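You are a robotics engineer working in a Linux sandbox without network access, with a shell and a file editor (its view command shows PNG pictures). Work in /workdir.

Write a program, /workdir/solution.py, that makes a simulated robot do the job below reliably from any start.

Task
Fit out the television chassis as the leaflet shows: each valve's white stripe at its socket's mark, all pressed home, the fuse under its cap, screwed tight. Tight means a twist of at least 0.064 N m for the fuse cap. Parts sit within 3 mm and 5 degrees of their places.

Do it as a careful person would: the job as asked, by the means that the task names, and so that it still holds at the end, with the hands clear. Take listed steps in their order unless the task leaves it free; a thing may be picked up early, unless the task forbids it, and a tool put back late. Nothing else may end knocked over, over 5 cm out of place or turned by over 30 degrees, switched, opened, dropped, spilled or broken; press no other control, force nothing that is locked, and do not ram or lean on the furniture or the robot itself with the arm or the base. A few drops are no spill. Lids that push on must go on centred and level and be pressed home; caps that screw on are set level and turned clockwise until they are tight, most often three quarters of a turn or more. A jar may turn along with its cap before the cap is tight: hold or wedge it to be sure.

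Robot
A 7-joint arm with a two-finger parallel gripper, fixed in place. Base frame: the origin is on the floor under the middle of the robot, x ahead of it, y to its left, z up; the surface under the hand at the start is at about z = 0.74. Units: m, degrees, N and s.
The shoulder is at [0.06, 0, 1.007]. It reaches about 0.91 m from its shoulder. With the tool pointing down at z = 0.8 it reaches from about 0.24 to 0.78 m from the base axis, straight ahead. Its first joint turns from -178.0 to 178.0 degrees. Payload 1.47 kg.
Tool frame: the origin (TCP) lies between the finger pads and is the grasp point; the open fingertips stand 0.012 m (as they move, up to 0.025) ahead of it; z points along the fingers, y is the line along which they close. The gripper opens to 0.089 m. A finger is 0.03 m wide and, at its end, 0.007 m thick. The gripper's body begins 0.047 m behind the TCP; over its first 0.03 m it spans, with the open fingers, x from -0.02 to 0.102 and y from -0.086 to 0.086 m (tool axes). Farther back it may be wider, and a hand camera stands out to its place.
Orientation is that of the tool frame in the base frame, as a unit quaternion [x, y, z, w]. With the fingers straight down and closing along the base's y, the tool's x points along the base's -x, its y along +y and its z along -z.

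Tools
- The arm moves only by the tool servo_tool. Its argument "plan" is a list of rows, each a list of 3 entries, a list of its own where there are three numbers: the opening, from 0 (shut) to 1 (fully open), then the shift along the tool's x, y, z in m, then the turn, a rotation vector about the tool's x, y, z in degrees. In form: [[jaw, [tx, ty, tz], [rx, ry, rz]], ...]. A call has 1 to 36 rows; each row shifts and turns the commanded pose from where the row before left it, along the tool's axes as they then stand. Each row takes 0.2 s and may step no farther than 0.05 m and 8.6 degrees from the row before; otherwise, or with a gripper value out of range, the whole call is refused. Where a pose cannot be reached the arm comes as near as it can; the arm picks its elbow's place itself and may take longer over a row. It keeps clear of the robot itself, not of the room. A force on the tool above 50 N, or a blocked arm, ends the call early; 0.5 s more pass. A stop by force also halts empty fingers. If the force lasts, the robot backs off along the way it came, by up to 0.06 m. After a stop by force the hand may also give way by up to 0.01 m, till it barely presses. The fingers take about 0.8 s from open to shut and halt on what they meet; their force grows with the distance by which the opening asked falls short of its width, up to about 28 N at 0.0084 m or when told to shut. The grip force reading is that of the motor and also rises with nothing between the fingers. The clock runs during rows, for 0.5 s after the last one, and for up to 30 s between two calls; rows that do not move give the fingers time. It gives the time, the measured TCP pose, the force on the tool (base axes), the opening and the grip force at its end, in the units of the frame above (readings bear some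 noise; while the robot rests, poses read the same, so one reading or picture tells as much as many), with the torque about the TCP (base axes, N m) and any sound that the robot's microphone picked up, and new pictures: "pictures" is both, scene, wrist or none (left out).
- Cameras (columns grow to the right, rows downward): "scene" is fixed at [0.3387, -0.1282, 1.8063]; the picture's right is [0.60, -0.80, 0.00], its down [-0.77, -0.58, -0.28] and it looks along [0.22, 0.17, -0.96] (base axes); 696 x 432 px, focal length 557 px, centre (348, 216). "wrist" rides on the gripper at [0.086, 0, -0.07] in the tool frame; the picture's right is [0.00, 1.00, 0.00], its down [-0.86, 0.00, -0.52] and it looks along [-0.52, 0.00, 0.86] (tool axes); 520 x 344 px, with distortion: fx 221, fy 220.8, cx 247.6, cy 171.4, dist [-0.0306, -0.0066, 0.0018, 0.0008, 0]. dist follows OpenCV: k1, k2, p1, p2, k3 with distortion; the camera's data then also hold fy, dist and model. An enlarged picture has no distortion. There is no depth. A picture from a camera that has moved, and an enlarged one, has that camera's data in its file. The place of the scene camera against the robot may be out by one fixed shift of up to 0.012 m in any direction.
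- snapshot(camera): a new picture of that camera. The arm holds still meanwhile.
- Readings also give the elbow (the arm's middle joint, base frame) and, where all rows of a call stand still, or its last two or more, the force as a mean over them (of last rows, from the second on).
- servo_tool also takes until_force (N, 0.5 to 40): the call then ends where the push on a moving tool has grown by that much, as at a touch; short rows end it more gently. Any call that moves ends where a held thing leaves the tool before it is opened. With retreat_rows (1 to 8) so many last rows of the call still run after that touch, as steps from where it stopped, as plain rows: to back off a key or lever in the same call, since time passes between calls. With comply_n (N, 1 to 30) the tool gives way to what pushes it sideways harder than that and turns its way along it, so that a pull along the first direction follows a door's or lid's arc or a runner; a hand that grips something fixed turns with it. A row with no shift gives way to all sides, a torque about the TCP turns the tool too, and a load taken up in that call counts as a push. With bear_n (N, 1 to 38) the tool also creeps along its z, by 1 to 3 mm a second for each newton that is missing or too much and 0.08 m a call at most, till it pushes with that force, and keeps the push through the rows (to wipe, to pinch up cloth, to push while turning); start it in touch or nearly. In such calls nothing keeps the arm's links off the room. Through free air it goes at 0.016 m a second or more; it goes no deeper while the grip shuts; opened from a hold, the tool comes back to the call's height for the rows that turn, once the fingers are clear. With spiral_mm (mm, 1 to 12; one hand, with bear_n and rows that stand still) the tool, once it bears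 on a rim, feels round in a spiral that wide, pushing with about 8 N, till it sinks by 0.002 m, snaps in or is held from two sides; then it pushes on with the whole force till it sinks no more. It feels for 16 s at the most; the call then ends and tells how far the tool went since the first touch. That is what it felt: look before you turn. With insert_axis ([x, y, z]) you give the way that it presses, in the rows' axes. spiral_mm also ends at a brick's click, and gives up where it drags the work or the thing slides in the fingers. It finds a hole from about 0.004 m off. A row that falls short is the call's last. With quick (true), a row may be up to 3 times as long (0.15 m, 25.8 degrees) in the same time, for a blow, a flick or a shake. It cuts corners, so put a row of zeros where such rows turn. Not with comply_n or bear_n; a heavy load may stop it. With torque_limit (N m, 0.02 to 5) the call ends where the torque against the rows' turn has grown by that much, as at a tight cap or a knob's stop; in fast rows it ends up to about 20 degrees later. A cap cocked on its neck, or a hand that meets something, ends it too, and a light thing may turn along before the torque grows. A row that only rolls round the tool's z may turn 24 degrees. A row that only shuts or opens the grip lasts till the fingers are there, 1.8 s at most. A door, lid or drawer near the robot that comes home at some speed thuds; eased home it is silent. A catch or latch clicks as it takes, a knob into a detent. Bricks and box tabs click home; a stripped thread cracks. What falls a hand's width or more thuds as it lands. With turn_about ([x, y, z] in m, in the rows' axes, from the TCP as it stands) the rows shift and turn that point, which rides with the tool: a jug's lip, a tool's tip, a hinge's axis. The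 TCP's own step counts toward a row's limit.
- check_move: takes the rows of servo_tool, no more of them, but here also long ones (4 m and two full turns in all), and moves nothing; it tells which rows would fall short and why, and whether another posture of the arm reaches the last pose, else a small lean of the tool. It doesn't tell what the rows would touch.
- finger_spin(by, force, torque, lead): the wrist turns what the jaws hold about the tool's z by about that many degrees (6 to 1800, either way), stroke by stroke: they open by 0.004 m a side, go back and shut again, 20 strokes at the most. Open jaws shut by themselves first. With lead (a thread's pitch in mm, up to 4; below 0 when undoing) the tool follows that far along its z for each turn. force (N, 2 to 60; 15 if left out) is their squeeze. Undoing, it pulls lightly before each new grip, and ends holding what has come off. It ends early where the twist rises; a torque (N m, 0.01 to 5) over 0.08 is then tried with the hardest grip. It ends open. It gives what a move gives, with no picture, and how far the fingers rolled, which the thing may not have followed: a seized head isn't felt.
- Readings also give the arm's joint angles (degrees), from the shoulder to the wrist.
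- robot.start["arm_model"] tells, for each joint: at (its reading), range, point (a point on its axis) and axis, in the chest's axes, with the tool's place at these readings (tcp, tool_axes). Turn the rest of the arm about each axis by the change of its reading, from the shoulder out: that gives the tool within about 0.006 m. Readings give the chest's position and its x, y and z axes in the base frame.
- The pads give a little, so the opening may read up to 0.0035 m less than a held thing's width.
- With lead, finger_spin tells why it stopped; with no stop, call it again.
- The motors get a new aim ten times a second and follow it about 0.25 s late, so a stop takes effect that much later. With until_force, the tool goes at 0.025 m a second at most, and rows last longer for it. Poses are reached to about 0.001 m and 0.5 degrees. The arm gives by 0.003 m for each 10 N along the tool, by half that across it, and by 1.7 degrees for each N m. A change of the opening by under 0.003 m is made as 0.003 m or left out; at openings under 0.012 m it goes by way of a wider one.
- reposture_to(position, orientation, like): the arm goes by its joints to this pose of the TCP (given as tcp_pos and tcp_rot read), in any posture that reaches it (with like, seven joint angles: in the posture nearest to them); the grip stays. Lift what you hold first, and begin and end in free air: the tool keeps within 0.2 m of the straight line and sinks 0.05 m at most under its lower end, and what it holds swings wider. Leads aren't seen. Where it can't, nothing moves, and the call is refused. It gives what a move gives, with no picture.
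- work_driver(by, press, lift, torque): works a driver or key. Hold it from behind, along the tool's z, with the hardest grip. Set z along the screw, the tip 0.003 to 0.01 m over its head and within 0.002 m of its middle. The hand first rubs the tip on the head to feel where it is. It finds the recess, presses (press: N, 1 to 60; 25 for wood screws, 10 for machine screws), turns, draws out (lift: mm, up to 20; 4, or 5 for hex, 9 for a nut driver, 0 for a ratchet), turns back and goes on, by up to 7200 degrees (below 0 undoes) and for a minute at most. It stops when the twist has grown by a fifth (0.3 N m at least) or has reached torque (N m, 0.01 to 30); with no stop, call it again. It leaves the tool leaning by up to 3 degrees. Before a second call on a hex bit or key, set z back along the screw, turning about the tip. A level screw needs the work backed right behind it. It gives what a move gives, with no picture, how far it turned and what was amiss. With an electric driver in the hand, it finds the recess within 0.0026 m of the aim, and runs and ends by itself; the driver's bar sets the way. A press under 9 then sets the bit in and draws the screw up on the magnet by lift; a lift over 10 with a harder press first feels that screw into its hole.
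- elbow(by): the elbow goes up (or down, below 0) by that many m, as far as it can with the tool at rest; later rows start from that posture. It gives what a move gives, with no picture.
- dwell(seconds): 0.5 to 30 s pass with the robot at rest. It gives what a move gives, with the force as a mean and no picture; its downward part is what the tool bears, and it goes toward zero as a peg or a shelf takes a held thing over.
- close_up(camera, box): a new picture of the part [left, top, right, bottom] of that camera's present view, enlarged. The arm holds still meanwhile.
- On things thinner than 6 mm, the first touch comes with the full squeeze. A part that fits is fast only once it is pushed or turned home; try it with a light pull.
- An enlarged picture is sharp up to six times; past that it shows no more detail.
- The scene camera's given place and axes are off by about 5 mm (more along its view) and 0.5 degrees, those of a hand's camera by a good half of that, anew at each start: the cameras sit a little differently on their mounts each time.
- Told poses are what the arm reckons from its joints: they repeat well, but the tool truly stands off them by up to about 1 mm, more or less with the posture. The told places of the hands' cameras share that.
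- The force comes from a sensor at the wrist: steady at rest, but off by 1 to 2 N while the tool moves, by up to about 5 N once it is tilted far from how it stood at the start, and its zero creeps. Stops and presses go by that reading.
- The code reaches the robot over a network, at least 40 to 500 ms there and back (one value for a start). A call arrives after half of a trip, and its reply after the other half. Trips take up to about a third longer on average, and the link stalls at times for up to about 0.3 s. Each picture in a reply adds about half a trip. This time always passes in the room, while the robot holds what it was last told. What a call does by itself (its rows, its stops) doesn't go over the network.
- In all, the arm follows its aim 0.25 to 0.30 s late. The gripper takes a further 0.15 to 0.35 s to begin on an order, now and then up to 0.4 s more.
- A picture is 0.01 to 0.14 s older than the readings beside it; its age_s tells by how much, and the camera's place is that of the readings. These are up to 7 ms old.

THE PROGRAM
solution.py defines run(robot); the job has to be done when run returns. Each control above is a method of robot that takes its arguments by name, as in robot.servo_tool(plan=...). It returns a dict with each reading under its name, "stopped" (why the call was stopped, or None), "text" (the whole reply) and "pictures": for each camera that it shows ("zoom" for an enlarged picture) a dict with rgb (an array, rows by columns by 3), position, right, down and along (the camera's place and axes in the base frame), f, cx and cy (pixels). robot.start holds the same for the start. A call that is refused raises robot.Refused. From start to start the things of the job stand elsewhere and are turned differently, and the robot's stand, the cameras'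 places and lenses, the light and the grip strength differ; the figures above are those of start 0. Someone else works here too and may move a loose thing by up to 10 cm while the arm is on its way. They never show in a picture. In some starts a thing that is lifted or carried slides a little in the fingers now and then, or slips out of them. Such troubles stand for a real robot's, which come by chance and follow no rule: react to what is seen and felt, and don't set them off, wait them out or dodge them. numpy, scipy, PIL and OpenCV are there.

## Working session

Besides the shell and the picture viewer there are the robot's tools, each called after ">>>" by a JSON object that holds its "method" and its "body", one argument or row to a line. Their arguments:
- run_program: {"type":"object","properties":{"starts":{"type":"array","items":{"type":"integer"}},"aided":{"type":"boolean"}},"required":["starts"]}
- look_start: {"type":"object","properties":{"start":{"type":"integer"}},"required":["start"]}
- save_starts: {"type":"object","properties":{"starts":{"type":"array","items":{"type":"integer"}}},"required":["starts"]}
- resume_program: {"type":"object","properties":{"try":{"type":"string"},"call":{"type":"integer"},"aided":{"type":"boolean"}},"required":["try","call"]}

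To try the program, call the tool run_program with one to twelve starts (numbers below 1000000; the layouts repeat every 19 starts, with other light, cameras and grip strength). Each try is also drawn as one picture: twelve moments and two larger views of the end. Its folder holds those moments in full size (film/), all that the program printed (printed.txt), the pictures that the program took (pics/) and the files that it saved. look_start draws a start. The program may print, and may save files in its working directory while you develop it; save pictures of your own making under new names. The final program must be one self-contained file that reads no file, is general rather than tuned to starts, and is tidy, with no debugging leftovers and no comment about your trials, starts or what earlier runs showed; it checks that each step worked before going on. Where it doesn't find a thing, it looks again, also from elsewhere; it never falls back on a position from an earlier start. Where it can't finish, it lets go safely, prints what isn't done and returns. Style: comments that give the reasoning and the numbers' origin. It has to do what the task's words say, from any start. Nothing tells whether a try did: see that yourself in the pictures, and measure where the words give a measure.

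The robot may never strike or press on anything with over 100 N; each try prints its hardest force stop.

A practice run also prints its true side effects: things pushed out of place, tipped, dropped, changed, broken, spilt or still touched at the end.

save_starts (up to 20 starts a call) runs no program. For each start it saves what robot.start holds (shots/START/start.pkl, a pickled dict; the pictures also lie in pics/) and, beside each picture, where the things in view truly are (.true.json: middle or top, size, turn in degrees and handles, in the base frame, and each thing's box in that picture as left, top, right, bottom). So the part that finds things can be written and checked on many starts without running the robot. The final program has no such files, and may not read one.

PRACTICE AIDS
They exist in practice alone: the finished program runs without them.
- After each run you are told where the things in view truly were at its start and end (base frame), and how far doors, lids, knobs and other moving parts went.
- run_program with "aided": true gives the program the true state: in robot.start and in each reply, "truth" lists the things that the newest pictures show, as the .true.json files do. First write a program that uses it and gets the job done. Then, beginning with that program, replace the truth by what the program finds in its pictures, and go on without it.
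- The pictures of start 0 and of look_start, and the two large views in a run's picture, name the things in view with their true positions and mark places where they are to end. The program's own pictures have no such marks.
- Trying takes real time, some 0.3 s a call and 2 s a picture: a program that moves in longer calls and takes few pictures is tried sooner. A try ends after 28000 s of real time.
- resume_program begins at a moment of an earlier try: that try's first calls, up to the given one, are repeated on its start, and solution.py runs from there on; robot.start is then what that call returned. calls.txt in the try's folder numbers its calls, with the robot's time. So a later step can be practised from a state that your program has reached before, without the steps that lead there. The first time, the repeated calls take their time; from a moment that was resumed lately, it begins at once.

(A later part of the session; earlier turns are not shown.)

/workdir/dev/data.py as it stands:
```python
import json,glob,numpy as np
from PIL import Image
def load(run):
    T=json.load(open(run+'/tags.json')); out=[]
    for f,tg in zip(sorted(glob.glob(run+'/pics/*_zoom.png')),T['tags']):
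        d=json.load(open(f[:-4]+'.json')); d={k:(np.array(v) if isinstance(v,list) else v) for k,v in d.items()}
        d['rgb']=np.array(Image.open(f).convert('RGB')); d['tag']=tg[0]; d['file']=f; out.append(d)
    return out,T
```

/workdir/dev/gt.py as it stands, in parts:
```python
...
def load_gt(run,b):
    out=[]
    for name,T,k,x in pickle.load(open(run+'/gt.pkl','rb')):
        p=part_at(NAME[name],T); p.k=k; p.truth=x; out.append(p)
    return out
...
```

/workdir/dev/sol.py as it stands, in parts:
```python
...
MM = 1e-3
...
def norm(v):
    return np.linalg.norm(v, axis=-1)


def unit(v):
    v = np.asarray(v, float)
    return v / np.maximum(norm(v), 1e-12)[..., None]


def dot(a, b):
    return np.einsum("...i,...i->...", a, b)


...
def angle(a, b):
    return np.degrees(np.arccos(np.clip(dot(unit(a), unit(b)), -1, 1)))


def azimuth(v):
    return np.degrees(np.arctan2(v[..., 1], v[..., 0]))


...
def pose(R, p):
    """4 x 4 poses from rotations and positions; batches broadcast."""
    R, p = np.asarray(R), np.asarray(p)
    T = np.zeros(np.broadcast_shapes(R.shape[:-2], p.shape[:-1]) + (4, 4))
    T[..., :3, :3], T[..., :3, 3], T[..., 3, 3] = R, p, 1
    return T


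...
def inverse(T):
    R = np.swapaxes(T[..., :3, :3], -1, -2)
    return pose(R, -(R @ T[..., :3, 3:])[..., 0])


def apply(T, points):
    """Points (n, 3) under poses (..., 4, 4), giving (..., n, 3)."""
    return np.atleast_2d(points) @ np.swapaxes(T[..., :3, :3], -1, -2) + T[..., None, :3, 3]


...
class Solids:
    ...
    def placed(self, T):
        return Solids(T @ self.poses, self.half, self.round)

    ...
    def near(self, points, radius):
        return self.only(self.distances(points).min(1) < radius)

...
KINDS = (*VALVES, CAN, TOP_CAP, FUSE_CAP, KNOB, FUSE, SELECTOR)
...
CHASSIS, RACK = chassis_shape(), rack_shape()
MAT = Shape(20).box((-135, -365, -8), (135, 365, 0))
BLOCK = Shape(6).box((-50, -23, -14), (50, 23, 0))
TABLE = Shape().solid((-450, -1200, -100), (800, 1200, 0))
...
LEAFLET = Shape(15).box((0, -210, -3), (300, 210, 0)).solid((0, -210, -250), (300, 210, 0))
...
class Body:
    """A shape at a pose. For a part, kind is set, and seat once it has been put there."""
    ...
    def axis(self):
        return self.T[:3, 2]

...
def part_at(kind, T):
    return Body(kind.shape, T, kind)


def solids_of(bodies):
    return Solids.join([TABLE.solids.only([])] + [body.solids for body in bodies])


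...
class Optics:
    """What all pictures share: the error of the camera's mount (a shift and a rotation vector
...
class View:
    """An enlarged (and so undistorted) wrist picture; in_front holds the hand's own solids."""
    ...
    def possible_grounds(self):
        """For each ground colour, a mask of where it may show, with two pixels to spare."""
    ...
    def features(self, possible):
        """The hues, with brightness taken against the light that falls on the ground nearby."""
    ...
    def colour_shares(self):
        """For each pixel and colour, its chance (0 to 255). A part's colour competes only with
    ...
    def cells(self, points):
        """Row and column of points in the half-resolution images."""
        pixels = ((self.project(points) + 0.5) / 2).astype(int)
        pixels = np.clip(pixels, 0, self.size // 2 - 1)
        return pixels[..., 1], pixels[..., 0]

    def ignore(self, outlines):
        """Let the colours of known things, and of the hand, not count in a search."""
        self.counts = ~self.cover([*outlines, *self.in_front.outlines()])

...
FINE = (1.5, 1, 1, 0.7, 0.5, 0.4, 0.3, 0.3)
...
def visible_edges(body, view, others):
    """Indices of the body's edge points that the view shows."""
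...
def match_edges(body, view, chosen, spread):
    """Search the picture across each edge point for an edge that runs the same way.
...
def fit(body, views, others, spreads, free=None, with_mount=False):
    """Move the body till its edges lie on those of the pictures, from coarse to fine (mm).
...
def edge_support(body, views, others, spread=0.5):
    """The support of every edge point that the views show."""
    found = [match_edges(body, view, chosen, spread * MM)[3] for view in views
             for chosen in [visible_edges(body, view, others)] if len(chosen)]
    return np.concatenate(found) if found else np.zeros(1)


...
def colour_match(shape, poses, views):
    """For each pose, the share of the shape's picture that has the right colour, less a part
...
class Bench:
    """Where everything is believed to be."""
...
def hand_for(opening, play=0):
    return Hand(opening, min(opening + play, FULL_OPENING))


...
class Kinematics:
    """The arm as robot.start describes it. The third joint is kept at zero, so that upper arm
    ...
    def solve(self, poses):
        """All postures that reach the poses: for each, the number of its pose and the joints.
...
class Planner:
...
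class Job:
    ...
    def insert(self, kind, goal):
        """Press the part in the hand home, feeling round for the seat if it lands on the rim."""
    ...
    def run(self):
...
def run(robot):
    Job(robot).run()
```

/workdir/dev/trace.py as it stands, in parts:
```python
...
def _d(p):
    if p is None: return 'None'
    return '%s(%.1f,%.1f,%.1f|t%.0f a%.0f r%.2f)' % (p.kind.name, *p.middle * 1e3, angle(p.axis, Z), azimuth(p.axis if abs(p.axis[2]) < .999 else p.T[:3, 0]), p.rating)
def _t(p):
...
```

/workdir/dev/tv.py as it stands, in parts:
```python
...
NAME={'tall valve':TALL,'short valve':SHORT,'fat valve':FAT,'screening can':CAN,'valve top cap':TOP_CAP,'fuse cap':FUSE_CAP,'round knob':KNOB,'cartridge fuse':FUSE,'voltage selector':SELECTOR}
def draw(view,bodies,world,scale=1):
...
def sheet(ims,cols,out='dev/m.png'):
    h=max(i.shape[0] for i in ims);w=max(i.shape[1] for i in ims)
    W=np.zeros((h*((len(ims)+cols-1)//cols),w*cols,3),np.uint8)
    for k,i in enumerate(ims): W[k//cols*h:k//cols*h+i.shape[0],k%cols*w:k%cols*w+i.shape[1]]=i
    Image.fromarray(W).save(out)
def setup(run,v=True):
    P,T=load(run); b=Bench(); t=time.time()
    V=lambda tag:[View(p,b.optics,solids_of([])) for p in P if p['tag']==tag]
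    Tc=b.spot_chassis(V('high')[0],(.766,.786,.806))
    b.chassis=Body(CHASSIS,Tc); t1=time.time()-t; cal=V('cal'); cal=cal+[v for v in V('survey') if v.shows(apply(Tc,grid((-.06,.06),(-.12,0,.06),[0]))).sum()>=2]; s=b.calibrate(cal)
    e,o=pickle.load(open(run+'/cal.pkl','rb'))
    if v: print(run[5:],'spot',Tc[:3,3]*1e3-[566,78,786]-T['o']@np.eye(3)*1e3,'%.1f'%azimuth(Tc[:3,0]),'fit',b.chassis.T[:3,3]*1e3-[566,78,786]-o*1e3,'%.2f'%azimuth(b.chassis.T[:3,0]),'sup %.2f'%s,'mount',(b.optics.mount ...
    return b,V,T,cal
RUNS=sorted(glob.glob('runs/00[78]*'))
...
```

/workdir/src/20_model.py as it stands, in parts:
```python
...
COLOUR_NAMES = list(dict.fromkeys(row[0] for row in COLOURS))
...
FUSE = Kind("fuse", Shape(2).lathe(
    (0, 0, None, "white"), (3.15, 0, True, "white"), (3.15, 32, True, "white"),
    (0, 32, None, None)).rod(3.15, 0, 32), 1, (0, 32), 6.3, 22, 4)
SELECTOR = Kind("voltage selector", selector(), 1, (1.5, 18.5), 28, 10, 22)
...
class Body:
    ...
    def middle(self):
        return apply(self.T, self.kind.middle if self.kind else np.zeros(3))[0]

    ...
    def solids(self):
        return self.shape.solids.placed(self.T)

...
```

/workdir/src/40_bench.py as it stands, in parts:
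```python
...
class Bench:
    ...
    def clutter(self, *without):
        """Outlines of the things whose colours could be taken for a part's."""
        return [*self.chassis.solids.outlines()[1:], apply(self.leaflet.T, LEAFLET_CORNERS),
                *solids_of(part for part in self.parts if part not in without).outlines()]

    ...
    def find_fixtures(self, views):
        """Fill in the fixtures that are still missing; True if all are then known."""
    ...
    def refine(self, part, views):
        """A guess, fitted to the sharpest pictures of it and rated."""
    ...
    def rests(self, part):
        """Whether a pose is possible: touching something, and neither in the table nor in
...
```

>>> {"method": "run_program", "body": {
  "starts": [12,7],
  "aided": true
}}

```text
start 12: the program ran to its end; ended at 1217 s after 953 calls; force stops 0; side effects: none; picture: runs/015_start12/film.png
truly, at the start (base frame, m): short valve middle [0.496, 0.31, 0.783], turned -90.0 degrees; short valve middle [0.584, 0.48, 0.754], turned 70.0 degrees; short valve middle [0.624, 0.31, 0.783], turned -30.0 degrees; short valve middle [0.491, 0.479, 0.754], turned -84.0 degrees; tall valve middle [0.56, 0.31, 0.794], turned -140.0 degrees; tall valve middle [0.624, 0.38, 0.794], turned -90.0 degrees; fat valve middle [0.658, 0.524, 0.759], turned -92.0 degrees; screening can middle [0.561, -0.273, 0.767], turned 97.0 degrees; screening can middle [0.846, -0.295, 0.76], turned 171.0 degrees; screening can middle [0.632, -0.137, 0.784], turned -90.0 degrees; screening can middle [0.697, -0.137, 0.784], turned -90.0 degrees; valve top cap middle [0.723, -0.211, 0.756], turned -5.0 degrees; round knob middle [0.619, -0.205, 0.757], turned -162.0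 degrees; round knob middle [0.529, -0.212, 0.757], turned -74.0 degrees; voltage selector middle [0.461, -0.149, 0.755], turned -62.0 degrees; fuse cap middle [0.492, -0.258, 0.759], turned 90.0 degrees
truly, at the end (base frame, m): short valve middle [0.496, 0.31, 0.783], turned -90.0 degrees; short valve middle [0.584, 0.48, 0.754], turned 70.0 degrees; short valve middle [0.624, 0.31, 0.783], turned -30.0 degrees; short valve middle [0.491, 0.479, 0.754], turned -84.0 degrees; tall valve middle [0.633, -0.067, 0.83], turned -90.0 degrees; tall valve middle [0.633, -0.001, 0.83], turned -90.0 degrees; fat valve middle [0.633, 0.085, 0.834], turned -90.0 degrees; screening can middle [0.561, -0.273, 0.767], turned 93.0 degrees; screening can middle [0.846, -0.295, 0.76], turned 171.0 degrees; screening can middle [0.632, -0.137, 0.784], turned -90.0 degrees; screening can middle [0.697, -0.137, 0.784], turned -90.0 degrees; valve top cap middle [0.634, 0.085, 0.882], turned 42.0 degrees; round knob middle [0.619, -0.205, 0.757], turned -162.0 degrees; round knob middle [0.529, -0.212, 0.757], turned -74.0 degrees; voltage selector middle [0.461, -0.149, 0.755], turned -62.0 degrees; fuse cap middle [0.492, -0.258, 0.759], turned 90.0 degrees
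the fat valve has slid too far in the fingers; trying again
the top cap is not right in its seat; trying again
the top cap has gone; trying again
no free way for the arm; trying again
no free way for the arm; trying again
no free way for the arm; trying again
no free way for the arm; trying again
no free way for the arm; trying again
no free way for the arm; trying again
no free way for the arm; trying again
no free way for the arm; trying again
no free way for the arm; trying again
no free way for the arm; trying again
no free way for the arm
not done: top cap 1
not done: short valve 1
not done: short valve 2
not done: short valve 3
not done: short valve 4
not done: screening can 1
not done: screening can 2
not done: screening can 3
not done: screening can 4
not done: voltage selector 1
not done: fuse 1
not done: fuse cap 1
not done: knob 1
not done: knob 2
real 529 s, clock 1216, calls 953, pics 215, undone 14

start 7: the program ran to its end; ended at 987 s after 757 calls; force stops 0; side effects: none; picture: runs/015_start7/film.png
truly, at the start (base frame, m): short valve middle [0.383, 0.303, 0.754], turned -13.0 degrees; short valve middle [0.596, 0.5, 0.754], turned -100.0 degrees; short valve middle [0.624, 0.31, 0.783], turned -30.0 degrees; short valve middle [0.471, 0.431, 0.762], turned -119.0 degrees; tall valve middle [0.56, 0.31, 0.794], turned -140.0 degrees; tall valve middle [0.624, 0.38, 0.794], turned -90.0 degrees; fat valve middle [0.678, 0.434, 0.766], turned 86.0 degrees; screening can middle [0.696, -0.183, 0.767], turned -138.0 degrees; screening can middle [0.545, -0.166, 0.767], turned 112.0 degrees; screening can middle [0.701, 0.042, 0.767], turned 96.0 degrees; screening can middle [0.706, -0.094, 0.767], turned -134.0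 degrees; valve top cap middle [0.746, -0.232, 0.749], turned 99.0 degrees; round knob middle [0.492, -0.137, 0.757], turned -90.0 degrees; round knob middle [0.479, -0.232, 0.757], turned -176.0 degrees; voltage selector middle [0.581, -0.257, 0.755], turned -75.0 degrees; fuse cap middle [0.489, -0.31, 0.751], turned 1.0 degrees
truly, at the end (base frame, m): cartridge fuse middle [0.687, -0.26, 0.764], turned -90.0 degrees; short valve middle [0.383, 0.303, 0.754], turned -13.0 degrees; short valve middle [0.596, 0.5, 0.754], turned -100.0 degrees; short valve middle [0.624, 0.31, 0.783], turned -30.0 degrees; short valve middle [0.471, 0.431, 0.762], turned -120.0 degrees; tall valve middle [0.632, -0.067, 0.83], turned -90.0 degrees; tall valve middle [0.633, -0.001, 0.83], turned -90.0 degrees; fat valve middle [0.633, 0.085, 0.834], turned -90.0 degrees; screening can middle [0.696, -0.183, 0.767], turned -133.0 degrees; screening can middle [0.615, -0.119, 0.768], turned -95.0 degrees; screening can middle [0.701, 0.042, 0.767], turned 95.0 degrees; screening can middle [0.706, -0.094, 0.767], turned -129.0 degrees; valve top cap middle [0.634, 0.086, 0.882], turned 68.0 degrees; round knob middle [0.492, -0.137, 0.757], turned -90.0 degrees; round knob middle [0.479, -0.232, 0.757], turned -176.0 degrees; voltage selector middle [0.581, -0.257, 0.755], turned -75.0 degrees
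stopped in row 5: the force on the tool changed by as much as was asked; the commanded pose now lies on the row's line, as far along as the tool got; trying again
the top cap is not right in its seat; trying again
the top cap has gone; trying again
no free way for the arm; trying again
no free way for the arm; trying again
no free way for the arm; trying again
no free way for the arm; trying again
no free way for the arm; trying again
no free way for the arm; trying again
no free way for the arm; trying again
no free way for the arm; trying again
no free way for the arm; trying again
no free way for the arm
not done: top cap 1
not done: short valve 1
not done: short valve 2
not done: short valve 3
not done: short valve 4
not done: screening can 1
not done: screening can 2
not done: screening can 3
not done: screening can 4
not done: voltage selector 1
not done: fuse 1
not done: fuse cap 1
not done: knob 1
not done: knob 2
real 460 s, clock 987, calls 757, pics 158, undone 14
```

```bash
cd /workdir && cut -c1-260 runs/015_start12/log.txt | head -120
```

```text
  11   31   24    8 calibrate 7 sup 0.80 [567.6  78.  784.6] 0.11 [ 2.8 -1.3 -0.2] [-5.   2.4 -0.1]
  26   72   61   20    hop off [-29  -1   0 117   5  48 -17] [-15  -1 -13 117   4  48 -16] [-0.1  0.5 -0.3]
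  35   96   87   29 calibrate 15 sup 0.73 [567.6  78.1 784.6] 0.00 [ 3.3 -0.7 -0.3] [-3.7  1.1  0.5]
  38   96   87   29 fixtures True [[600, 0, 739], [592, 74, 747], [591, 344, 761], [657, -260, 761], [567, 78, 784], [765, 49, 743]]
  38   96   87   29 collect s0
  71  135   97   32  recognise s1 3 screening can(846.2,-295.4,760.0|t91 a-99 r0.64) => screening can(846.3,-295.1,759.9|t91 a-99 r0.69) T[-0.3  0.1  0.1] t90 y171.0
  76  147  106   35  recognise s2 3 screening can(560.6,-274.8,768.1|t86 a-156 r0.69) => screening can(561.4,-273.9,767.2|t91 a22 r0.75) T[-0.4  0.9 -0.2] t90 y97.0
  81  160  117   38  recognise s3 3 fuse cap(492.5,-257.8,759.0|t0 a-27 r0.62) => fuse cap(492.6,-258.1,759.0|t0 a-81 r0.51) T[-0.6  0.1 -0. ] t0 y90.0
  83  168  122   39    hop off [-32  -2   0 117  18  46  18] [-17  -2 -14 117  17  46  18] [ 0.  -0.7 -0.1]
  86  173  128   41  recognise s4 3 knob(529.6,-212.0,758.0|t0 a-87 r0.79) => knob(529.6,-212.1,758.0|t0 a-85 r0.78) T[-0.6  0.1 -1. ] t0 y-74.0
  90  187  140   44  recognise s5 3 top cap(722.8,-210.8,756.5|t0 a-5 r0.67) => top cap(723.6,-211.0,755.9|t0 a176 r0.73) T[-0.6 -0.   0.1] t0 y-5.0
  95  201  151   47  recognise s6 3 knob(619.2,-205.2,757.9|t1 a-128 r0.84) => knob(619.6,-205.1,757.8|t0 a-125 r0.80) T[-0.6  0.1 -0.8] t0 y-162.0
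  99  211  160   50  recognise s7 3 voltage selector(461.1,-149.0,755.9|t93 a-151 r0.58) => voltage selector(461.9,-148.9,756.0|t96 a-152 r0.68) T[-0.9 -0.1 -1. ] t90 y-62.0
 104  226  172   53  recognise s8 3 screening can(697.4,-137.2,785.0|t0 a7 r0.62) => screening can(697.5,-137.2,785.0|t0 a4 r0.74) T[-0.5  0.2 -1. ] t0 y-90.0
 109  240  183   56  recognise s9 3 screening can(632.5,-137.2,785.5|t0 a3 r0.62) => screening can(632.6,-137.2,784.7|t0 a-0 r0.72) T[-0.6  0.2 -0.7] t0 y-90.0
 115  257  196   59  recognise s10 3 short valve(624.4,309.5,785.1|t0 a21 r0.55) => short valve(624.8,309.9,783.7|t0 a-9 r0.56) T[-0.8  0.1 -0.7] t0 y-30.0
 120  274  209   62  recognise s11 3 short valve(496.3,309.9,785.8|t0 a11 r0.60) => short valve(496.7,310.0,784.0|t0 a29 r0.62) T[-0.7  0.  -1. ] t0 y-90.0
 126  290  221   65  recognise s12 3 tall valve(560.7,310.0,795.1|t0 a-20 r0.59) => tall valve(560.8,309.8,795.1|t0 a-20 r0.57) T[-0.8  0.2 -1.1] t0 y-140.0
 131  303  232   68  recognise s13 3 tall valve(624.8,379.9,794.8|t0 a1 r0.58) => tall valve(624.7,379.9,794.8|t0 a-8 r0.59) T[-0.7  0.1 -0.8] t0 y-90.0
 135  313  241   71  recognise s14 3 short valve(491.6,478.6,754.5|t90 a176 r0.55) => short valve(492.2,479.2,755.0|t90 a176 r0.73) T[-1.2 -0.2 -1. ] t92 y-84.0
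 140  326  252   74  recognise s15 3 short valve(585.7,480.0,754.1|t93 a169 r0.56) => short valve(585.7,480.0,753.8|t94 a169 r0.72) T[-1.7  0.   0.2] t92 y70.0
 145  340  262   77  recognise s16 3 fat valve(658.5,523.8,758.9|t89 a178 r0.55) => fat valve(659.0,524.3,759.2|t90 a178 r0.66) T[-1.  -0.3 -0.2] t90 y-92.0
 151  359  276   80  recognise s17 3 fuse(688.1,-260.2,763.6|t0 a0 r0.00) => None 
 156  375  288   83  recognise s18 3 fuse(626.1,-260.2,763.6|t0 a0 r0.00) => None 
 161  387  298   86  recognise s19 3 fuse(211.0,421.3,751.9|t130 a-119 r0.46) => None 
 165  397  307   89  recognise s20 3 fuse(207.5,421.4,745.9|t82 a85 r0.44) => None 
 170  411  318   92  recognise s21 3 fuse(208.3,-468.1,756.2|t29 a13 r0.29) => None 
 176  430  330   95  recognise s22 3 fuse(609.5,466.9,753.9|t21 a-86 r0.27) => None 
 176  430  330   95 collected; missing ['fuse']
 181  447  343   98  recognise s23 3 tall valve(560.8,309.8,795.1|t0 a-20 r0.57) => tall valve(560.8,310.0,794.7|t0 a-24 r0.58) T[-0.8  0.  -0.7] t0 y-140.0
 183  451  346   99  stripe yaw -140.2 T[-0.8  0.  -0.7] t0 y-140.0
 183  451  346   99 plan s24 tall valve(560.8,310.0,794.7|t0 a-50 r0.58) -> chassis 0 t0 [633.6 -66.9 796.6] cost 0.50 pitch 0 tilt 0/0 roll 0 [31 32  0 97  0 50 36] [ -6  27   0  99   0  53 -51] 0.2s
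 186  463  353  100    approach corr [-0.6 -0.3 -0.1] [-0.  -0.1  0.1]
 188  466  355  100  picked s25 w 27.9 corr [-0.  0.  0.]
 191  474  360  101  slid s26 False tall valve(633.5,-67.1,864.0|t0 a-0 r0.00) T[-0.5  0.1 -1. ] t0 y-90.0
 191  474  361  102  chassis s27 [0.1 0.  0. ] [567.8  78.1 784.6] 0.02
 193  476  363  103  slid s28 False tall valve(633.6,-66.4,844.4|t0 a0 r0.00) T[-0.6 -0.6 -0.4] t0 y-90.0
 206  495  378  103    ! servo_tool snap None [2.3, -1.0, 14.7]
 217  508  389  103  press 12.2:0 11.2:1 10.2:3 8.6:3 8.2:4 7.4:6 7.2:7 6.8:10 6.5:11 6.1:12 5.8:14 5.1:16 5.0:18 1.0:15 1.0:16 1.0:18 1.0:20 1.0:23 1.0:25 1.0:27 1.0:30 1.1:12 1.2:5 1.2:3 1.1:1 lat 2.7 off [-0.6  0.1]
 224  527  403  106  chassis s30 [ 0.  -0.2  0. ] [567.8  77.8 784.6] -0.10
 224  527  403  106  seat s29 0.1 -0.2 0.9 tall valve(633.4,-67.2,828.9|t1 a14 r0.58) T[-0.4  0.2  1.1] t1 y-90.0
 229  541  415  109  recognise s31 3 tall valve(624.7,379.9,794.8|t0 a-8 r0.59) => tall valve(624.7,380.0,794.8|t0 a21 r0.59) T[-0.7  0.  -0.8] t0 y-90.0
 231  544  418  110  stripe yaw -89.8 T[-0.7  0.  -0.8] t0 y-90.0
 231  544  418  110 plan s32 tall valve(624.7,380.0,794.8|t0 a0 r0.59) -> chassis 1 t0 [633.6  -1.3 796.6] cost 0.50 pitch 0 tilt 0/0 roll 0 [ 33  51   0  64   0  64 -26] [  0  26   0 100   0  52 -60] 0.2s
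 236  556  425  111  picked s33 w 28.8 corr [-0.1  0.2  0. ]
 240  564  431  112  slid s34 False tall valve(634.0,-1.4,864.4|t0 a0 r0.00) T[ 0.   0.4 -0.4] t1 y-90.0
 241  564  432  113  chassis s35 [0.  0.2 0. ] [567.8  78.  784.6] 0.02
 242  566  434  114  slid s36 False tall valve(634.2,-0.8,844.2|t0 a0 r0.00) T[-0.2 -0.2 -0.2] t1 y-90.0
 258  585  450  114    ! servo_tool snap None [1.7, -0.9, 14.6]
 270  597  460  114  press 12.6:-0 11.5:0 10.5:2 9.9:3 8.0:3 7.5:4 7.2:6 6.7:8 6.5:10 5.9:12 5.6:13 5.2:14 4.8:17 4.6:18 0.6:15 0.6:17 0.6:18 0.5:20 0.5:24 0.5:26 0.5:27 0.6:11 0.7:5 0.7:3 0.9:0 lat 2.8 off [-0.9  0.5]
 277  616  473  117  chassis s38 [-0.4 -0.2  0. ] [567.4  77.8 784.6] 0.02
 277  616  473  117  seat s37 0.3 0.4 1.4 tall valve(633.4,-0.8,829.5|t1 a-3 r0.59) T[-0.4 -0.2  0.5] t1 y-90.0
 282  625  482  120  recognise s39 3 fat valve(659.0,524.3,759.2|t90 a178 r0.66) => fat valve(658.8,524.4,759.3|t90 a178 r0.66) T[-0.8 -0.4 -0.3] t90 y-92.0
 282  625  482  120 plan s40 fat valve(658.8,524.4,759.3|t90 a178 r0.66) -> rack None t0 [496.8 379.7 761.6] cost 3.28 pitch 60 tilt 30/60 roll 0 [ 46  67   0  50 -31  45  67] [ 62  46   0  87 -57  80 -44] 0.2s
 285  636  488  121    approach corr [ 0.1 -0.2 -0.7] [ 0.3 -0.1 -0. ]
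 287  639  490  121  picked s41 w 37.2 corr [ 0.  -0.4  0. ]
 288  642  493  121    REFUSED reposture_to it found no way there; nothing moved
 299  666  509  122  slid s42 False fat valve(496.8,379.6,833.6|t0 a-89 r0.00) T[0.2 0.4 0.4] t0 y-3.0
 300  668  511  123  slid s43 True fat valve(498.9,377.5,801.9|t5 a-48 r0.00) T[-1.9  1.5  1.1] t0 y-3.0
 300  668  511  123 TROUBLE s44 the fat valve has slid too far in the fingers 
 302  671  514  123    REFUSED reposture_to it found no way there; nothing moved
 311  693  528  123    hop off [ 47  65   0  50 -30  47  66] [ 46  65   0  50 -32  47  67] [1.6 0.5 5.7]
 318  709  541  123  press 10.6:0 9.0:0 8.0:0 6.3:0 4.9:0 3.5:0 2.3:-0 0.9:0 -0.3:0 -0.4:3 -0.1:2 lat 0.8 off [ 0.6 -0.2]
 324  723  553  126  recognise s45 3 fat valve(658.9,523.8,756.3|t95 a178 r0.66) => fat valve(659.5,524.6,758.7|t90 a178 r0.67) T[-1.5  0.4 -0.7] t90 y-91.0
 324  723  553  126 plan s46 fat valve(659.5,524.6,758.7|t90 a178 r0.67) -> rack None t0 [496.8 379.7 761.6] cost 3.28 pitch 60 tilt 30/60 roll 0 [ 46  68   0  49 -31  45  67] [ 62  46   0  87 -57  80 -44] 0.2s
 328  735  560  127  picked s47 w 36.7 corr [0.1 0.2 0. ]
 329  737  563  127    REFUSED reposture_to it found no way there; nothing moved
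 338  760  579  128  slid s48 True fat valve(501.7,374.6,833.7|t4 a-47 r0.00) T[-1.7  1.4  1.3] t3 y0.0
 340  762  582  129  slid s49 False fat valve(496.6,379.7,833.8|t0 a-105 r0.00) T[-1.6  1.3  1.2] t7 y-2.0
 341  765  584  130  slid s50 False fat valve(496.6,379.5,801.7|t0 a-105 r0.00) T[-1.6  1.5  1.3] t7 y-2.0
 342  767  586  130  press 1.8:0 1.0:2 lat 1.0 off [-0.2 -0.1]
 349  786  601  133  recognise s51 3 fat valve(496.8,379.7,798.6|t0 a-105 r0.67) => fat valve(499.2,378.0,799.7|t0 a-6 r0.65) T[-1.2 -0.  -0.7] t0 y-3.0
 352  794  608  135  stripe yaw -2.9 T[-1.2 -0.  -0.7] t0 y-3.0
 352  794  608  135 plan s52 fat valve(499.2,378.0,799.7|t0 a87 r0.65) -> chassis 0 t0 [633.4  84.9 796.6] cost 0.59 pitch 0 tilt 0/0 roll 0 [ 40  29   0 100   0  50 -31] [ 8 26  0 98  0 54 23] 0.2s
 356  807  616  136  picked s53 w 36.7 corr [-0.2  0.1  0. ]
 361  815  622  137  slid s54 False fat valve(633.2,85.0,869.4|t0 a0 r0.00) T[-0.2  0.  -0.4] t0 y-90.0
 361  815  623  138  chassis s55 [0.3 0.1 0. ] [567.7  78.  784.6] 0.07
 363  818  625  138    approach corr [ 0.5  0.1 -0.7] [-0.  -0.3  0.1]
 363  818  626  139  slid s56 False fat valve(634.4,86.0,848.2|t0 a0 r0.00) T[-0.4  0.  -0.2] t0 y-90.0
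 378  837  641  139    ! servo_tool snap None [4.3, -0.4, 13.8]
 389  849  651  139  press 12.4:1 11.0:1 10.0:3 8.3:4 7.7:5 7.4:6 6.9:8 6.7:10 6.5:11 5.6:13 5.7:14 5.3:16 4.8:18 1.1:14 1.1:17 1.0:19 1.0:21 1.0:24 1.0:26 0.9:28 1.1:11 1.1:5 1.1:3 1.1:3 lat 4.2 off [-0.6 -0.2]
 395  870  667  142  chassis s58 [-0.2 -0.2  0. ] [567.5  77.7 784.6] -0.10
 395  870  667  142  seat s57 0.4 2.0 0.9 fat valve(633.2,84.9,835.6|t0 a-5 r0.65) T[-0.2  0.1 -1.6] t0 y-89.0
 400  885  679  145  recognise s59 3 top cap(723.6,-211.2,756.3|t0 a172 r0.73) => top cap(723.6,-210.9,756.1|t0 a-91 r0.68) T[-0.6 -0.1 -0.1] t0 y-5.0
 400  885  679  145 plan s60 top cap(723.6,-210.9,756.1|t0 a-91 r0.68) -> chassis 0 t0 [633.5  84.6 873.5] cost 1.89 pitch 0 tilt 0/0 roll 0 [-17  59   0  56   0  63  13] [ 8 24  0 95  0 60 -6] 0.3s
 403  895  686  146    approach corr [0.6 0.  0.4] [-0.1 -0.1 -0.1]
 404  898  688  146  picked s61 w 18.1 corr [-0.1 -0.2  0. ]
 407  904  693  147  slid s62 True top cap(631.3,82.0,907.8|t6 a-167 r0.00) T[1.7 1.  2.2] t1 y42.0
 409  908  696  148  slid s63 False top cap(633.7,84.2,911.5|t0 a-45 r0.00) T[2.3 0.8 2.5] t7 y42.0
 409  908  697  149  chassis s64 [-0.2  0.4  0. ] [567.3  78.1 784.6] 0.01
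 410  910  699  150  slid s65 False top cap(633.4,85.2,893.5|t0 a-45 r0.00) T[2.6 0.8 2.5] t7 y42.0
 424  929  715  150    ! servo_tool snap None [0.6, 0.3, 16.5]
 427  932  718  150  press 9.0:-0 8.1:-0 6.6:-0 5.6:1 4.6:2 2.2:-0 0.2:-0 -0.0:1 -0.5:5 -0.7:6 -0.9:8 -1.1:10 -1.2:12 -1.4:14 -2.2:16 -2.3:7 -2.3:3 -2.0:1 lat 1.7 off [-1.8 -0.5]
 432  949  730  153  chassis s67 [ 0.1 -0.3  0. ] [567.4  77.8 784.6] -0.19
 432  949  730  153  seat s66 0.9 0.8 7.4 top cap(634.2,85.1,882.3|t7 a122 r0.68) T[-0.2 -0.1 -0.3] t1 y42.0
 432  949  730  153 TROUBLE s68 the top cap is not right in its seat 
 436  960  740  156  recognise s69 3 top cap(634.2,85.1,882.3|t7 a122 r0.68) => None 
 436  960  740  156 TROUBLE s70 the top cap has gone 
 442  975  756  161 collect s71
 447  988  767  164  recognise s72 3 fuse(626.1,-260.2,763.6|t0 a0 r0.00) => None 
 451 1003  779  167  recognise s73 3 fuse(688.1,-260.2,763.6|t0 a0 r0.00) => None 
 456 1019  791  170  recognise s74 3 fuse(615.7,-65.4,784.0|t97 a-176 r0.30) => None 
 460 1029  800  173  recognise s75 3 top cap(608.8,-71.2,794.8|t106 a104 r0.21) => None 
 460 1029  800  173 collected; missing ['top cap', 'fuse']
 474 1067  837  185    hop off [-29  -1   0 117   5  48 -17] [-16  -1 -12 117   4  48 -16] [ 0.1 -0.2 -0.2]
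 484 1092  863  194 collect s76
 496 1116  877  197  recognise s77 3 fuse(688.1,-260.2,763.6|t0 a0 r0.00) => None 
 501 1130  889  200  recognise s78 3 fuse(626.1,-260.2,763.6|t0 a0 r0.00) => None 
 506 1146  901  203  recognise s79 3 fuse(212.8,412.8,754.3|t141 a-135 r0.44) => None 
 510 1157  910  206  recognise s80 3 top cap(217.4,407.8,752.5|t60 a180 r0.33) => None 
 514 1169  921  209  recognise s81 3 top cap(217.2,409.3,750.4|t90 a90 r0.29) => None 
 519 1185  933  212  recognise s82 3 top cap(217.7,403.9,751.6|t33 a40 r0.29) => None 
 523 1196  942  215  recognise s83 3 top cap(217.1,409.2,750.6|t33 a41 r0.29) => None 
 523 1196  942  215 TROUBLE s84 no free way for the arm 
 524 1198  943  215 TROUBLE s85 no free way for the arm 
 524 1200  944  215 TROUBLE s86 no free way for the arm 
 525 1202  945  215 TROUBLE s87 no free way for the arm 
 525 1204  946  215 TROUBLE s88 no free way for the arm 
 526 1205  947  215 TROUBLE s89 no free way for the arm 
 526 1207  948  215 TROUBLE s90 no free way for the arm 
```

```bash
cd /workdir && cat > dev/rp.py <<'E'
import sys,time,glob,pickle,json; sys.path.insert(0,'dev')
from sol import *
from tv import draw,sheet,NAME
from PIL import Image
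np.set_printoptions(suppress=True,linewidth=170,precision=2)
KN={k.name:k for k in KINDS}
class Run:
    def __init__(s,run):
        s.run=glob.glob('runs/'+run.replace('_','_start') if 'start' not in run else run)[0]
        s.S,s.PICS,s.start=pickle.load(open(s.run+'/states.pkl','rb')); s.files=sorted(glob.glob(s.run+'/pics/*_zoom.png'),key=lambda f:int(f.split('/')[-1].split('_')[0]))
        s.kin=Kinematics(s.start,pose(Rotation.from_quat(s.start['tcp_rot']).as_matrix(),s.start['tcp_pos']))
    def state(s,n):
        st=s.S[n]; b=Bench(); b.optics.mount=st['mount'].copy(); b.optics.grey=st['grey']; b.optics.colours=st['colours']; b.bare=st['bare']
        for k,sh in dict(chassis=CHASSIS,table=TABLE,mat=MAT,rack=RACK,block=BLOCK,leaflet=LEAFLET).items():
            if k in st['fixtures']: setattr(b,k,Body(sh,st['fixtures'][k].copy()))
        if b.leaflet: b.optics.grounds=dict(chassis=[b.chassis],mat=[b.mat],wood=[b.rack,b.block])
        for name,T,seat,keyed in st['parts']:
            p=part_at(KN[name],T.copy()); p.seat=seat; p.keyed=keyed; b.parts.append(p)
        part=None
        if 'part' in st:
            name,T=st['part']; same=[p for p in b.parts if p.kind.name==name and np.allclose(p.T,T)]
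            part=same[0] if same else part_at(KN[name],T.copy())
        s.b=b; s.st=st; s.P=Planner(b,s.kin); return b,part
    def view(s,n):
        f=s.files[n-1]; d=json.load(open(f[:-4]+'.json')); d['rgb']=np.array(Image.open(f).convert('RGB')); tool,w,truth=s.PICS[n]
        v=View(d,s.b.optics,hand_for(round(w,3)).fingers.placed(tool)); v.n=n; v.tool=tool; v.truth=truth; return v
    def views(s): return [s.view(n) for n in s.st['views']]
def D(p): return 'None' if p is None else '%s(%.1f,%.1f,%.1f|t%.0f a%.0f r%.2f)' % (p.kind.name, *p.middle * 1e3, angle(p.axis, Z), azimuth(p.axis if abs(p.axis[2]) < .999 else p.T[:3, 0]), p.rating)
E
cat > dev/t27.py <<'E'
from rp import *
R=Run('015_12'); ims=[]
for n in (26,43,48,62,63,54):
    b,p=R.state(n); v=R.view(R.st['pics']+1); ims.append(draw(v,[p],[])); print(n,D(p),edge_support(p,[v],solids_of([])).mean(),len(edge_support(p,[v],solids_of([]))),v.size,v.f)
sheet(ims,3)
E
python dev/t27.py; grep -n "TROUBLE\|slid\|seat" runs/015_start7/log.txt | cut -c1-220 | head -30
```

```text
26 tall valve(633.5,-67.1,864.0|t0 a-0 r0.00) 0.4578651638247905 73 [520 346] 385.9
43 fat valve(497.0,379.4,801.5|t0 a-89 r0.00) 0.3491550225640583 70 [520 346] 330.9
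48 fat valve(496.6,379.6,833.4|t0 a-102 r0.00) 0.27678661335560517 68 [520 346] 330.9
62 top cap(634.3,82.8,911.0|t0 a-45 r0.00) 0.5496806741461572 50 [520 346] 1059.5
63 top cap(633.7,84.2,911.5|t0 a-45 r0.00) 0.7289311005451857 48 [520 346] 1099.6
54 fat valve(633.2,85.0,869.4|t0 a0 r0.00) 0.525448298913662 76 [520 346] 361.3
28: 160  375  291   86  slid s21 False tall valve(633.2,-67.0,863.7|t0 a0 r0.00) T[-0.2  0.  -3.7] t0 y-90.0
30: 162  377  294   88  slid s23 False tall valve(633.1,-66.7,844.3|t0 a0 r0.00) T[-0.1 -0.3 -4.3] t0 y-90.0
34: 190  424  332   91  seat s24 0.2 0.1 1.0 tall valve(632.8,-67.2,829.1|t1 a-10 r0.58) T[0.2 0.2 0.9] t0 y-90.0
39: 205  461  360   97  slid s29 False tall valve(632.7,-0.6,863.9|t0 a-0 r0.00) T[ 0.3 -0.4  0.1] t0 y-90.0
41: 206  464  363   99  slid s31 False tall valve(633.1,-0.9,843.6|t0 a-0 r0.00) T[-0.1 -0.1  0.4] t0 y-90.0
45: 234  512  401  102  seat s32 0.2 0.5 1.5 tall valve(633.1,-0.8,829.4|t2 a-6 r0.57) T[-0.1 -0.2  0.6] t1 y-90.0
49: 251  544  424  107  slid s37 False fat valve(357.4,-301.9,778.2|t90 a120 r0.00) T[-0.4 -0.1 -1.2] t92 y-176.0
50: 252  546  426  108  slid s38 False fat valve(357.1,-302.1,761.3|t90 a120 r0.00) T[-0.1  0.1 -1.3] t92 y-175.0
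59: 277  608  472  113  slid s42 False fat valve(496.5,310.2,833.7|t0 a35 r0.00) T[ 1.5  0.8 -4.7] t0 y165.0
61: 278  610  473  113 TROUBLE s43 stopped in row 5: the force on the tool changed by as much as was asked; the commanded pose now lies on the row's line, as far along as the tool got 
68: 308  680  524  118  slid s47 False fat valve(496.3,309.2,833.5|t0 a-119 r0.00) T[-0.3 -1.2  0.5] t0 y30.0
69: 310  684  526  119  slid s48 True fat valve(496.1,311.0,802.9|t1 a-119 r0.00) T[-0.1 -2.  -0.9] t0 y30.0
70: 313  689  530  120  slid s49 False fat valve(496.6,309.9,833.3|t0 a-60 r0.00) T[ 1.4 -1.9 -0.3] t1 y89.0
71: 314  691  532  121  slid s50 False fat valve(495.9,310.2,801.2|t0 a-60 r0.00) T[ 1.1 -1.2 -1.2] t1 y89.0
77: 333  735  564  127  slid s54 False fat valve(632.7,85.3,868.8|t0 a0 r0.00) T[ 0.3 -0.3  0.2] t0 y-90.0
79: 335  738  567  129  slid s56 False fat valve(632.9,85.4,848.5|t0 a0 r0.00) T[ 0.1 -0.4 -0.5] t0 y-90.0
83: 365  788  608  132  seat s57 0.3 1.8 0.7 fat valve(633.2,85.1,835.3|t1 a10 r0.63) T[-0.2 -0.1 -1.3] t1 y-90.0
87: 383  823  630  137  slid s62 False top cap(357.1,-301.5,769.1|t90 a30 r0.00) T[-0.1 -0.5 -0.1] t86 y116.0
88: 384  825  632  138  slid s63 False top cap(356.4,-301.9,751.6|t90 a30 r0.00) T[ 0.6 -0.1  0.4] t86 y116.0
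95: 413  888  680  143  slid s67 True top cap(632.8,84.0,908.0|t11 a90 r0.00) T[0.2 0.  1. ] t3 y-45.0
96: 420  901  686  144  slid s68 False top cap(632.9,85.3,911.4|t0 a-135 r0.00) T[-0.9 -0.3  0.6] t8 y69.0
98: 421  903  689  146  slid s70 False top cap(632.7,85.2,893.4|t0 a-135 r0.00) T[-0.7 -0.2  0.6] t8 y69.0
102: 443  937  718  149  seat s71 1.7 0.7 6.2 top cap(634.4,85.7,882.1|t6 a157 r0.69) T[-0.4  0.3 -0.1] t1 y68.0
103: 443  937  718  149 TROUBLE s73 the top cap is not right in its seat 
105: 447  949  728  152 TROUBLE s75 the top cap has gone 
108: 455  968  747  158 TROUBLE s77 no free way for the arm 
109: 455  970  748  158 TROUBLE s78 no free way for the arm 
110: 456  972  749  158 TROUBLE s79 no free way for the arm 
111: 456  974  750  158 TROUBLE s80 no free way for the arm 
112: 457  976  751  158 TROUBLE s81 no free way for the arm 
```

View /workdir/dev/m.png

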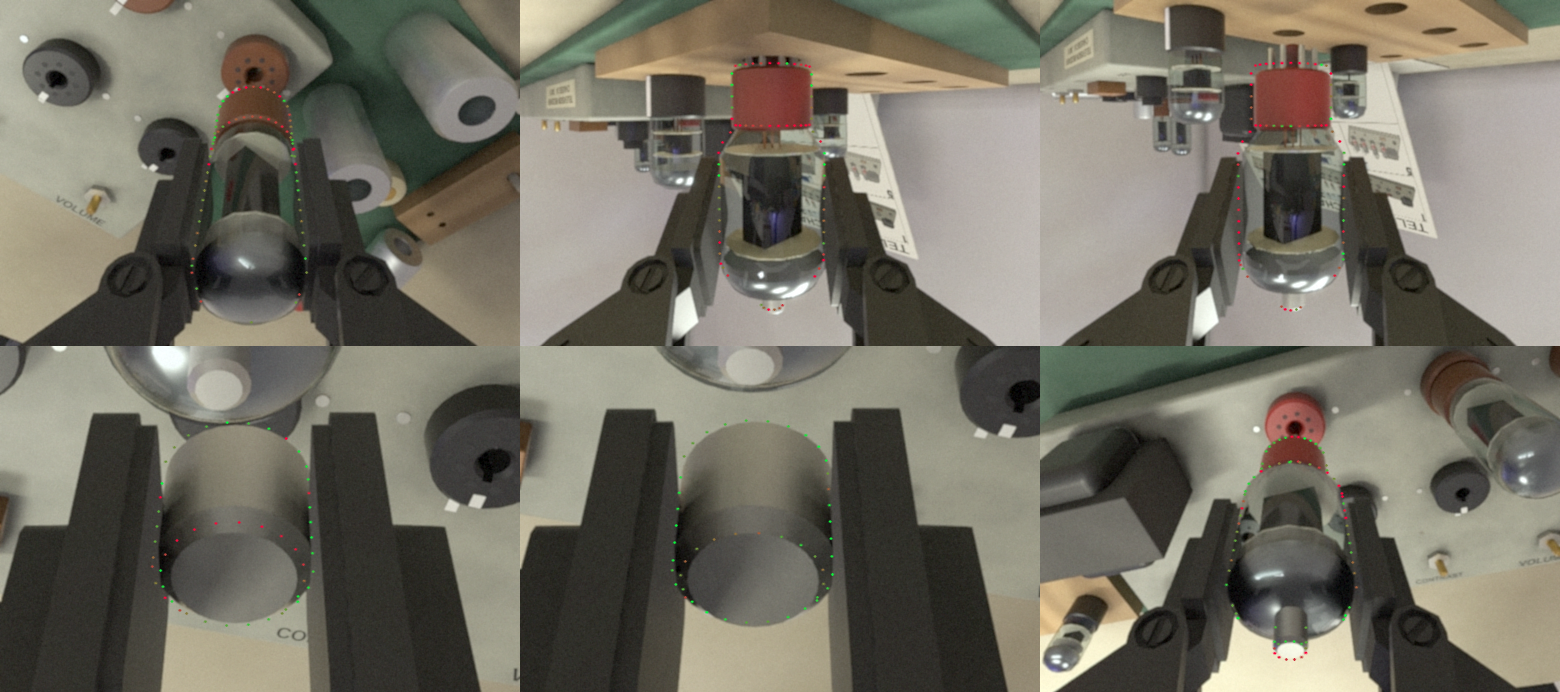

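```bash
cd /workdir && cat > dev/t28.py <<'E'
from gt import *
import collections
acc=collections.defaultdict(lambda:[np.zeros((2,2)),np.zeros(2),0,0]); DZ=collections.defaultdict(list)
import os
if not os.path.exists('dev/sets.pkl'):
    sets=[]
    for run in RUNS:
        b,V,T,cal=setup(run,False); S=V('survey'); b.find_fixtures(S); G=load_gt(run,b); b.parts=G
        for g in G: sets.append((run,g.kind.name,g.T,g.k,g.truth,b.optics.mount.copy(),b.solids(g).near(g.middle[None],.2)))
    pickle.dump(sets,open('dev/sets.pkl','wb'))
KN={k.name:k for k in KINDS}; last=None
for run,name,T,k,truth,mount,o in pickle.load(open('dev/sets.pkl','rb')):
    if run!=last: P,_=load(run); last=run
    op=Optics(); op.mount=mount; vs=[View(p,op,solids_of([])) for p in P if p['tag']=='part%d'%k]
    g=fit(part_at(KN[name],T),vs,o,FINE)
    if g.kind is SELECTOR: continue
    DZ[name].append(apply(inverse(g.T),truth['centre'])[0,2]*1e3)
    for v in vs:
        ch=visible_edges(g,v,o)
        if not len(ch): continue
        pts,ac,off,w=match_edges(g,v,ch,.7*MM); e=g.shape.edges[ch]; ac=ac@g.T[:3,:3]
        rad=unit(e[:,:3]*[1,1,0]); J=np.c_[dot(ac,rad),ac[:,2]]
        for ee,j,f,ww in zip(e,J,off,w):
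            a=acc[name,round(norm(ee[:2])*1e3,1),round(ee[2]*1e3,1),abs(ee[5])>.1,ee[12]]; a[0]+=np.outer(j,j)*ww; a[1]+=j*f*ww; a[2]+=ww; a[3]+=1
for n in DZ: print(n,'truth centre at',np.median(DZ[n]).round(2),np.std(DZ[n]).round(2),'model middle',KN[n].middle[2]*1e3)
prev=None
for k in sorted(acc,key=lambda k:(k[0],k[2],k[1])):
    a=acc[k]
    if k[0]!=prev: print('\n'+k[0],end=': '); prev=k[0]
    if a[3]>15 and not k[3]: print('(%.1f,%.1f%s)%s s%.2f'%(k[1],k[2],'S' if k[4] else '',(np.linalg.solve(a[0]+.02*a[2]*np.eye(2),a[1])*1e3).round(1),a[2]/a[3]),end=' ')
    elif a[3]>15: print('|%.0f:%.1f s%.1f'%(k[2],(np.linalg.solve(a[0]+.02*a[2]*np.eye(2),a[1])*1e3)[0],a[2]/a[3]),end=' ')
E
python dev/t28.py; sed -n 28,34p runs/015_start7/log.txt | cut -c1-330
```

```text
fat valve truth centre at 37.64 0.61 model middle 37.00000000000001
short valve truth centre at 21.13 0.87 model middle 21.500000000000004
tall valve truth centre at 31.93 0.53 model middle 32.5
screening can truth centre at 36.47 0.57 model middle 36.5
knob truth centre at 8.74 0.32 model middle 9.500000000000002
top cap truth centre at 8.08 0.57 model middle 8.0
fuse cap truth centre at 10.56 0.39 model middle 11.0
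fuse truth centre at 16.08 0.29 model middle 16.0

fat valve: (14.3,0.0S)[-0.1 -0.2] s0.67 |2:0.0 s0.9 |6:0.0 s0.9 |10:0.0 s0.9 |14:-0.0 s0.9 |18:-0.0 s0.9 (14.3,20.0S)[-0.3  0.1] s0.72 |23:-0.2 s0.6 |26:-0.3 s0.6 (19.0,28.0)[-0.2  0.5] s0.68 |30:0.1 s0.9 |34:-0.0 s0.9 |38:0.0 s0.8 |42:0.0 s0.8 |46:-0.0 s0.8 |50:-0.0 s0.8 |54:-0.0 s0.8 |58:0.0 s0.8 |62:-0.0 s0.8 |66:0.0 s0.8 (18.8,68.0)[-0.   0.2] s0.81 |70:0.2 s0.7 |73:0.1 s0.7 |75:0.1 s0.8 |77:0.0 s0.7 (7.6,77.5)[-0.1 -0.1] s0.57 |80:0.2 s0.5 |84:0.1 s0.5 (4.0,86.0S)[ 0.2 -0.2] s0.36 
fuse: |13:0.1 s0.9 |15:0.1 s1.0 |17:-0.1 s0.9 |19:-0.2 s0.6 |21:-0.2 s0.7 |23:-0.1 s0.7 |25:-0.1 s0.3 |27:0.0 s0.6 |29:0.1 s0.5 |31:-0.1 s0.8 (3.1,32.0S)[-0.1  0.1] s0.92 (3.2,32.0S)[-0.   0.1] s0.93 
fuse cap: (8.2,0.0S)[-0.2  0. ] s0.80 (10.9,0.0S)[ 0.1 -0. ] s0.90 |2:0.0 s0.8 |5:0.1 s0.9 |9:0.1 s0.9 |12:0.1 s0.9 |16:0.1 s0.9 |20:-0.0 s0.8 (10.9,21.3)[-0.1 -0.1] s0.89 (10.2,22.0S)[ 0.2 -0.1] s0.72 
knob: (15.0,0.0S)[-0.1  0.1] s0.91 |2:0.0 s1.0 |5:0.1 s1.0 |8:0.0 s1.0 |11:-0.1 s0.9 |14:-0.2 s0.9 (15.0,16.0)[-0.4  0.2] s0.85 (14.2,17.0S)[0.  0.2] s0.90 (7.0,19.5S)[-0.1 -0.1] s0.95 
screening can: (18.0,0.0S)[0.3 0.1] s0.81 (18.7,0.0S)[-0.  -0.1] s0.81 |2:0.3 s0.6 |6:-0.0 s0.7 |10:-0.1 s0.8 |14:-0.1 s0.8 |18:-0.1 s0.8 |22:-0.1 s0.8 |26:-0.1 s0.9 |30:-0.1 s0.9 |34:-0.1 s0.8 |38:-0.1 s0.8 |42:-0.1 s0.8 |46:-0.1 s0.8 |50:-0.1 s0.9 |54:-0.1 s0.8 |58:-0.1 s0.8 |62:-0.1 s0.8 |65:-0.1 s0.8 |69:-0.1 s0.8 (18.7,71.4)[-0.3 -0.2] s0.74 (7.8,73.0S)[-0.   0.2] s0.86 (17.1,73.0S)[-0.2  0.1] s0.74 
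short valve: (14.3,0.0S)[-0. -0.] s0.77 |2:-0.0 s0.9 |6:-0.0 s0.9 |10:-0.1 s0.9 |14:-0.0 s0.9 |18:-0.0 s0.9 (14.3,20.0S)[-0.  0.] s0.72 |23:-0.1 s0.7 |27:-0.2 s0.8 |31:-0.1 s0.9 |36:-0.1 s0.9 |40:-0.0 s0.9 |44:-0.0 s0.9 (13.3,46.0)[0. 0.] s0.83 |47:0.1 s0.7 |50:0.1 s0.7 (11.1,51.6)[0.2 0. ] s0.70 |52:0.1 s0.7 |54:0.2 s0.6 (5.4,55.0)[0.1 0. ] s0.82 
tall valve: (14.3,0.0S)[-0.1 -0.2] s0.79 |2:0.0 s0.7 |6:0.0 s0.8 |10:0.0 s0.9 |14:0.0 s0.8 |18:0.0 s0.9 (14.3,20.0S)[0.  0.1] s0.63 |23:-0.3 s0.7 |27:-0.2 s0.7 |31:-0.0 s0.8 |35:-0.1 s0.8 |39:-0.1 s0.8 |42:-0.1 s0.8 |46:-0.1 s0.8 |50:-0.0 s0.9 |54:-0.0 s0.9 |58:-0.1 s0.8 |62:-0.0 s0.8 |66:0.1 s0.8 (14.3,68.0)[0. 0.] s0.82 |69:0.1 s0.8 |72:0.2 s0.7 (11.9,73.6)[ 0.3 -0. ] s0.69 (5.8,77.0)[ 0.6 -0.1] s0.87 
top cap: (5.2,0.0S)[-0.1  0.2] s0.70 (9.0,0.0S)[-0. -0.] s0.88 |1:0.0 s0.9 |4:0.0 s0.9 |6:0.0 s0.9 |9:-0.1 s0.9 |11:-0.1 s0.9 |14:-0.0 s0.8 (9.0,15.0)[-0.1 -0.1] s0.82 (8.0,16.0S)[ 0.2 -0.1] s0.74  160  375  291   86  slid s21 False tall valve(633.2,-67.0,863.7|t0 a0 r0.00) T[-0.2  0.  -3.7] t0 y-90.0
 161  375  292   87  chassis s22 [-0.   0.1  0. ] [566.9  78.3 784.4] 0.12
 162  377  294   88  slid s23 False tall valve(633.1,-66.7,844.3|t0 a0 r0.00) T[-0.1 -0.3 -4.3] t0 y-90.0
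 174  392  307   88    ! servo_tool snap None [4.5, -0.4, 13.9]
 184  406  318   88  press 13.5:1 11.9:1 10.9:2 10.7:4 10.4:6 10.1:7 10.0:9 9.2:11 8.9:12 8.7:14 8.3:16 4.6:12 4.6:14 4.5:17 4.5:20 4.5:22 4.5:23 4.5:26 4.5:29 4.6:12 4.7:5 4.7:3 4.7:0 lat 4.7 off [-0.5 -0.4]
 190  424  332   91  chassis s25 [ 0.1 -0.3  0. ] [567.   78.  784.4] -0.02
 190  424  332   91  seat s24 0.2 0.1 1.0 tall valve(632.8,-67.2,829.1|t1 a-10 r0.58) T[0.2 0.2 0.9] t0 y-90.0
```

```bash
cd /workdir && cat > dev/t27.py <<'E'
from rp import *
R=Run('015_12'); ims=[]
b,p=R.state(17); vs=R.views(); o=b.solids()
for v in vs: v.ignore(b.clutter())
q=b.refine(part_at(FUSE,p.T),vs); print(D(q),edge_support(q,vs,o).mean(),len(edge_support(q,vs,o)),colour_match(FUSE.shape,q.T[None],vs),b.rests(q))
ims+=[draw(v,[q],b.fixtures) for v in vs]
for v in vs:
    s=v.colour_shares(); ims.append(cv2.resize(s[...,[COLOUR_NAMES.index(c) for c in ('white','wood','metal')]],None,fx=2,fy=2))
    f=v.features(v.possible_grounds()); print(f[v.cells(apply(q.T,np.array([[0,0,.032],[0,0,.028],[0,0,.02]])))])
sheet(ims,3)
E
python dev/t27.py
```

```text
fuse(687.6,-260.3,763.9|t180 a178 r0.42) 0.7586408498568699 96 [0.26] True
[[ 0.25 -0.27 -0.03]
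 [ 0.23 -0.27 -0.05]
 [ 0.08 -0.03  0.07]]
[[ 0.24 -0.19 -0.54]
 [ 0.23 -0.18 -0.53]
 [ 0.13 -0.04 -0.45]]
[[ 0.25 -0.25  0.17]
 [ 0.25 -0.25  0.14]
 [ 0.11 -0.06  0.08]]
```

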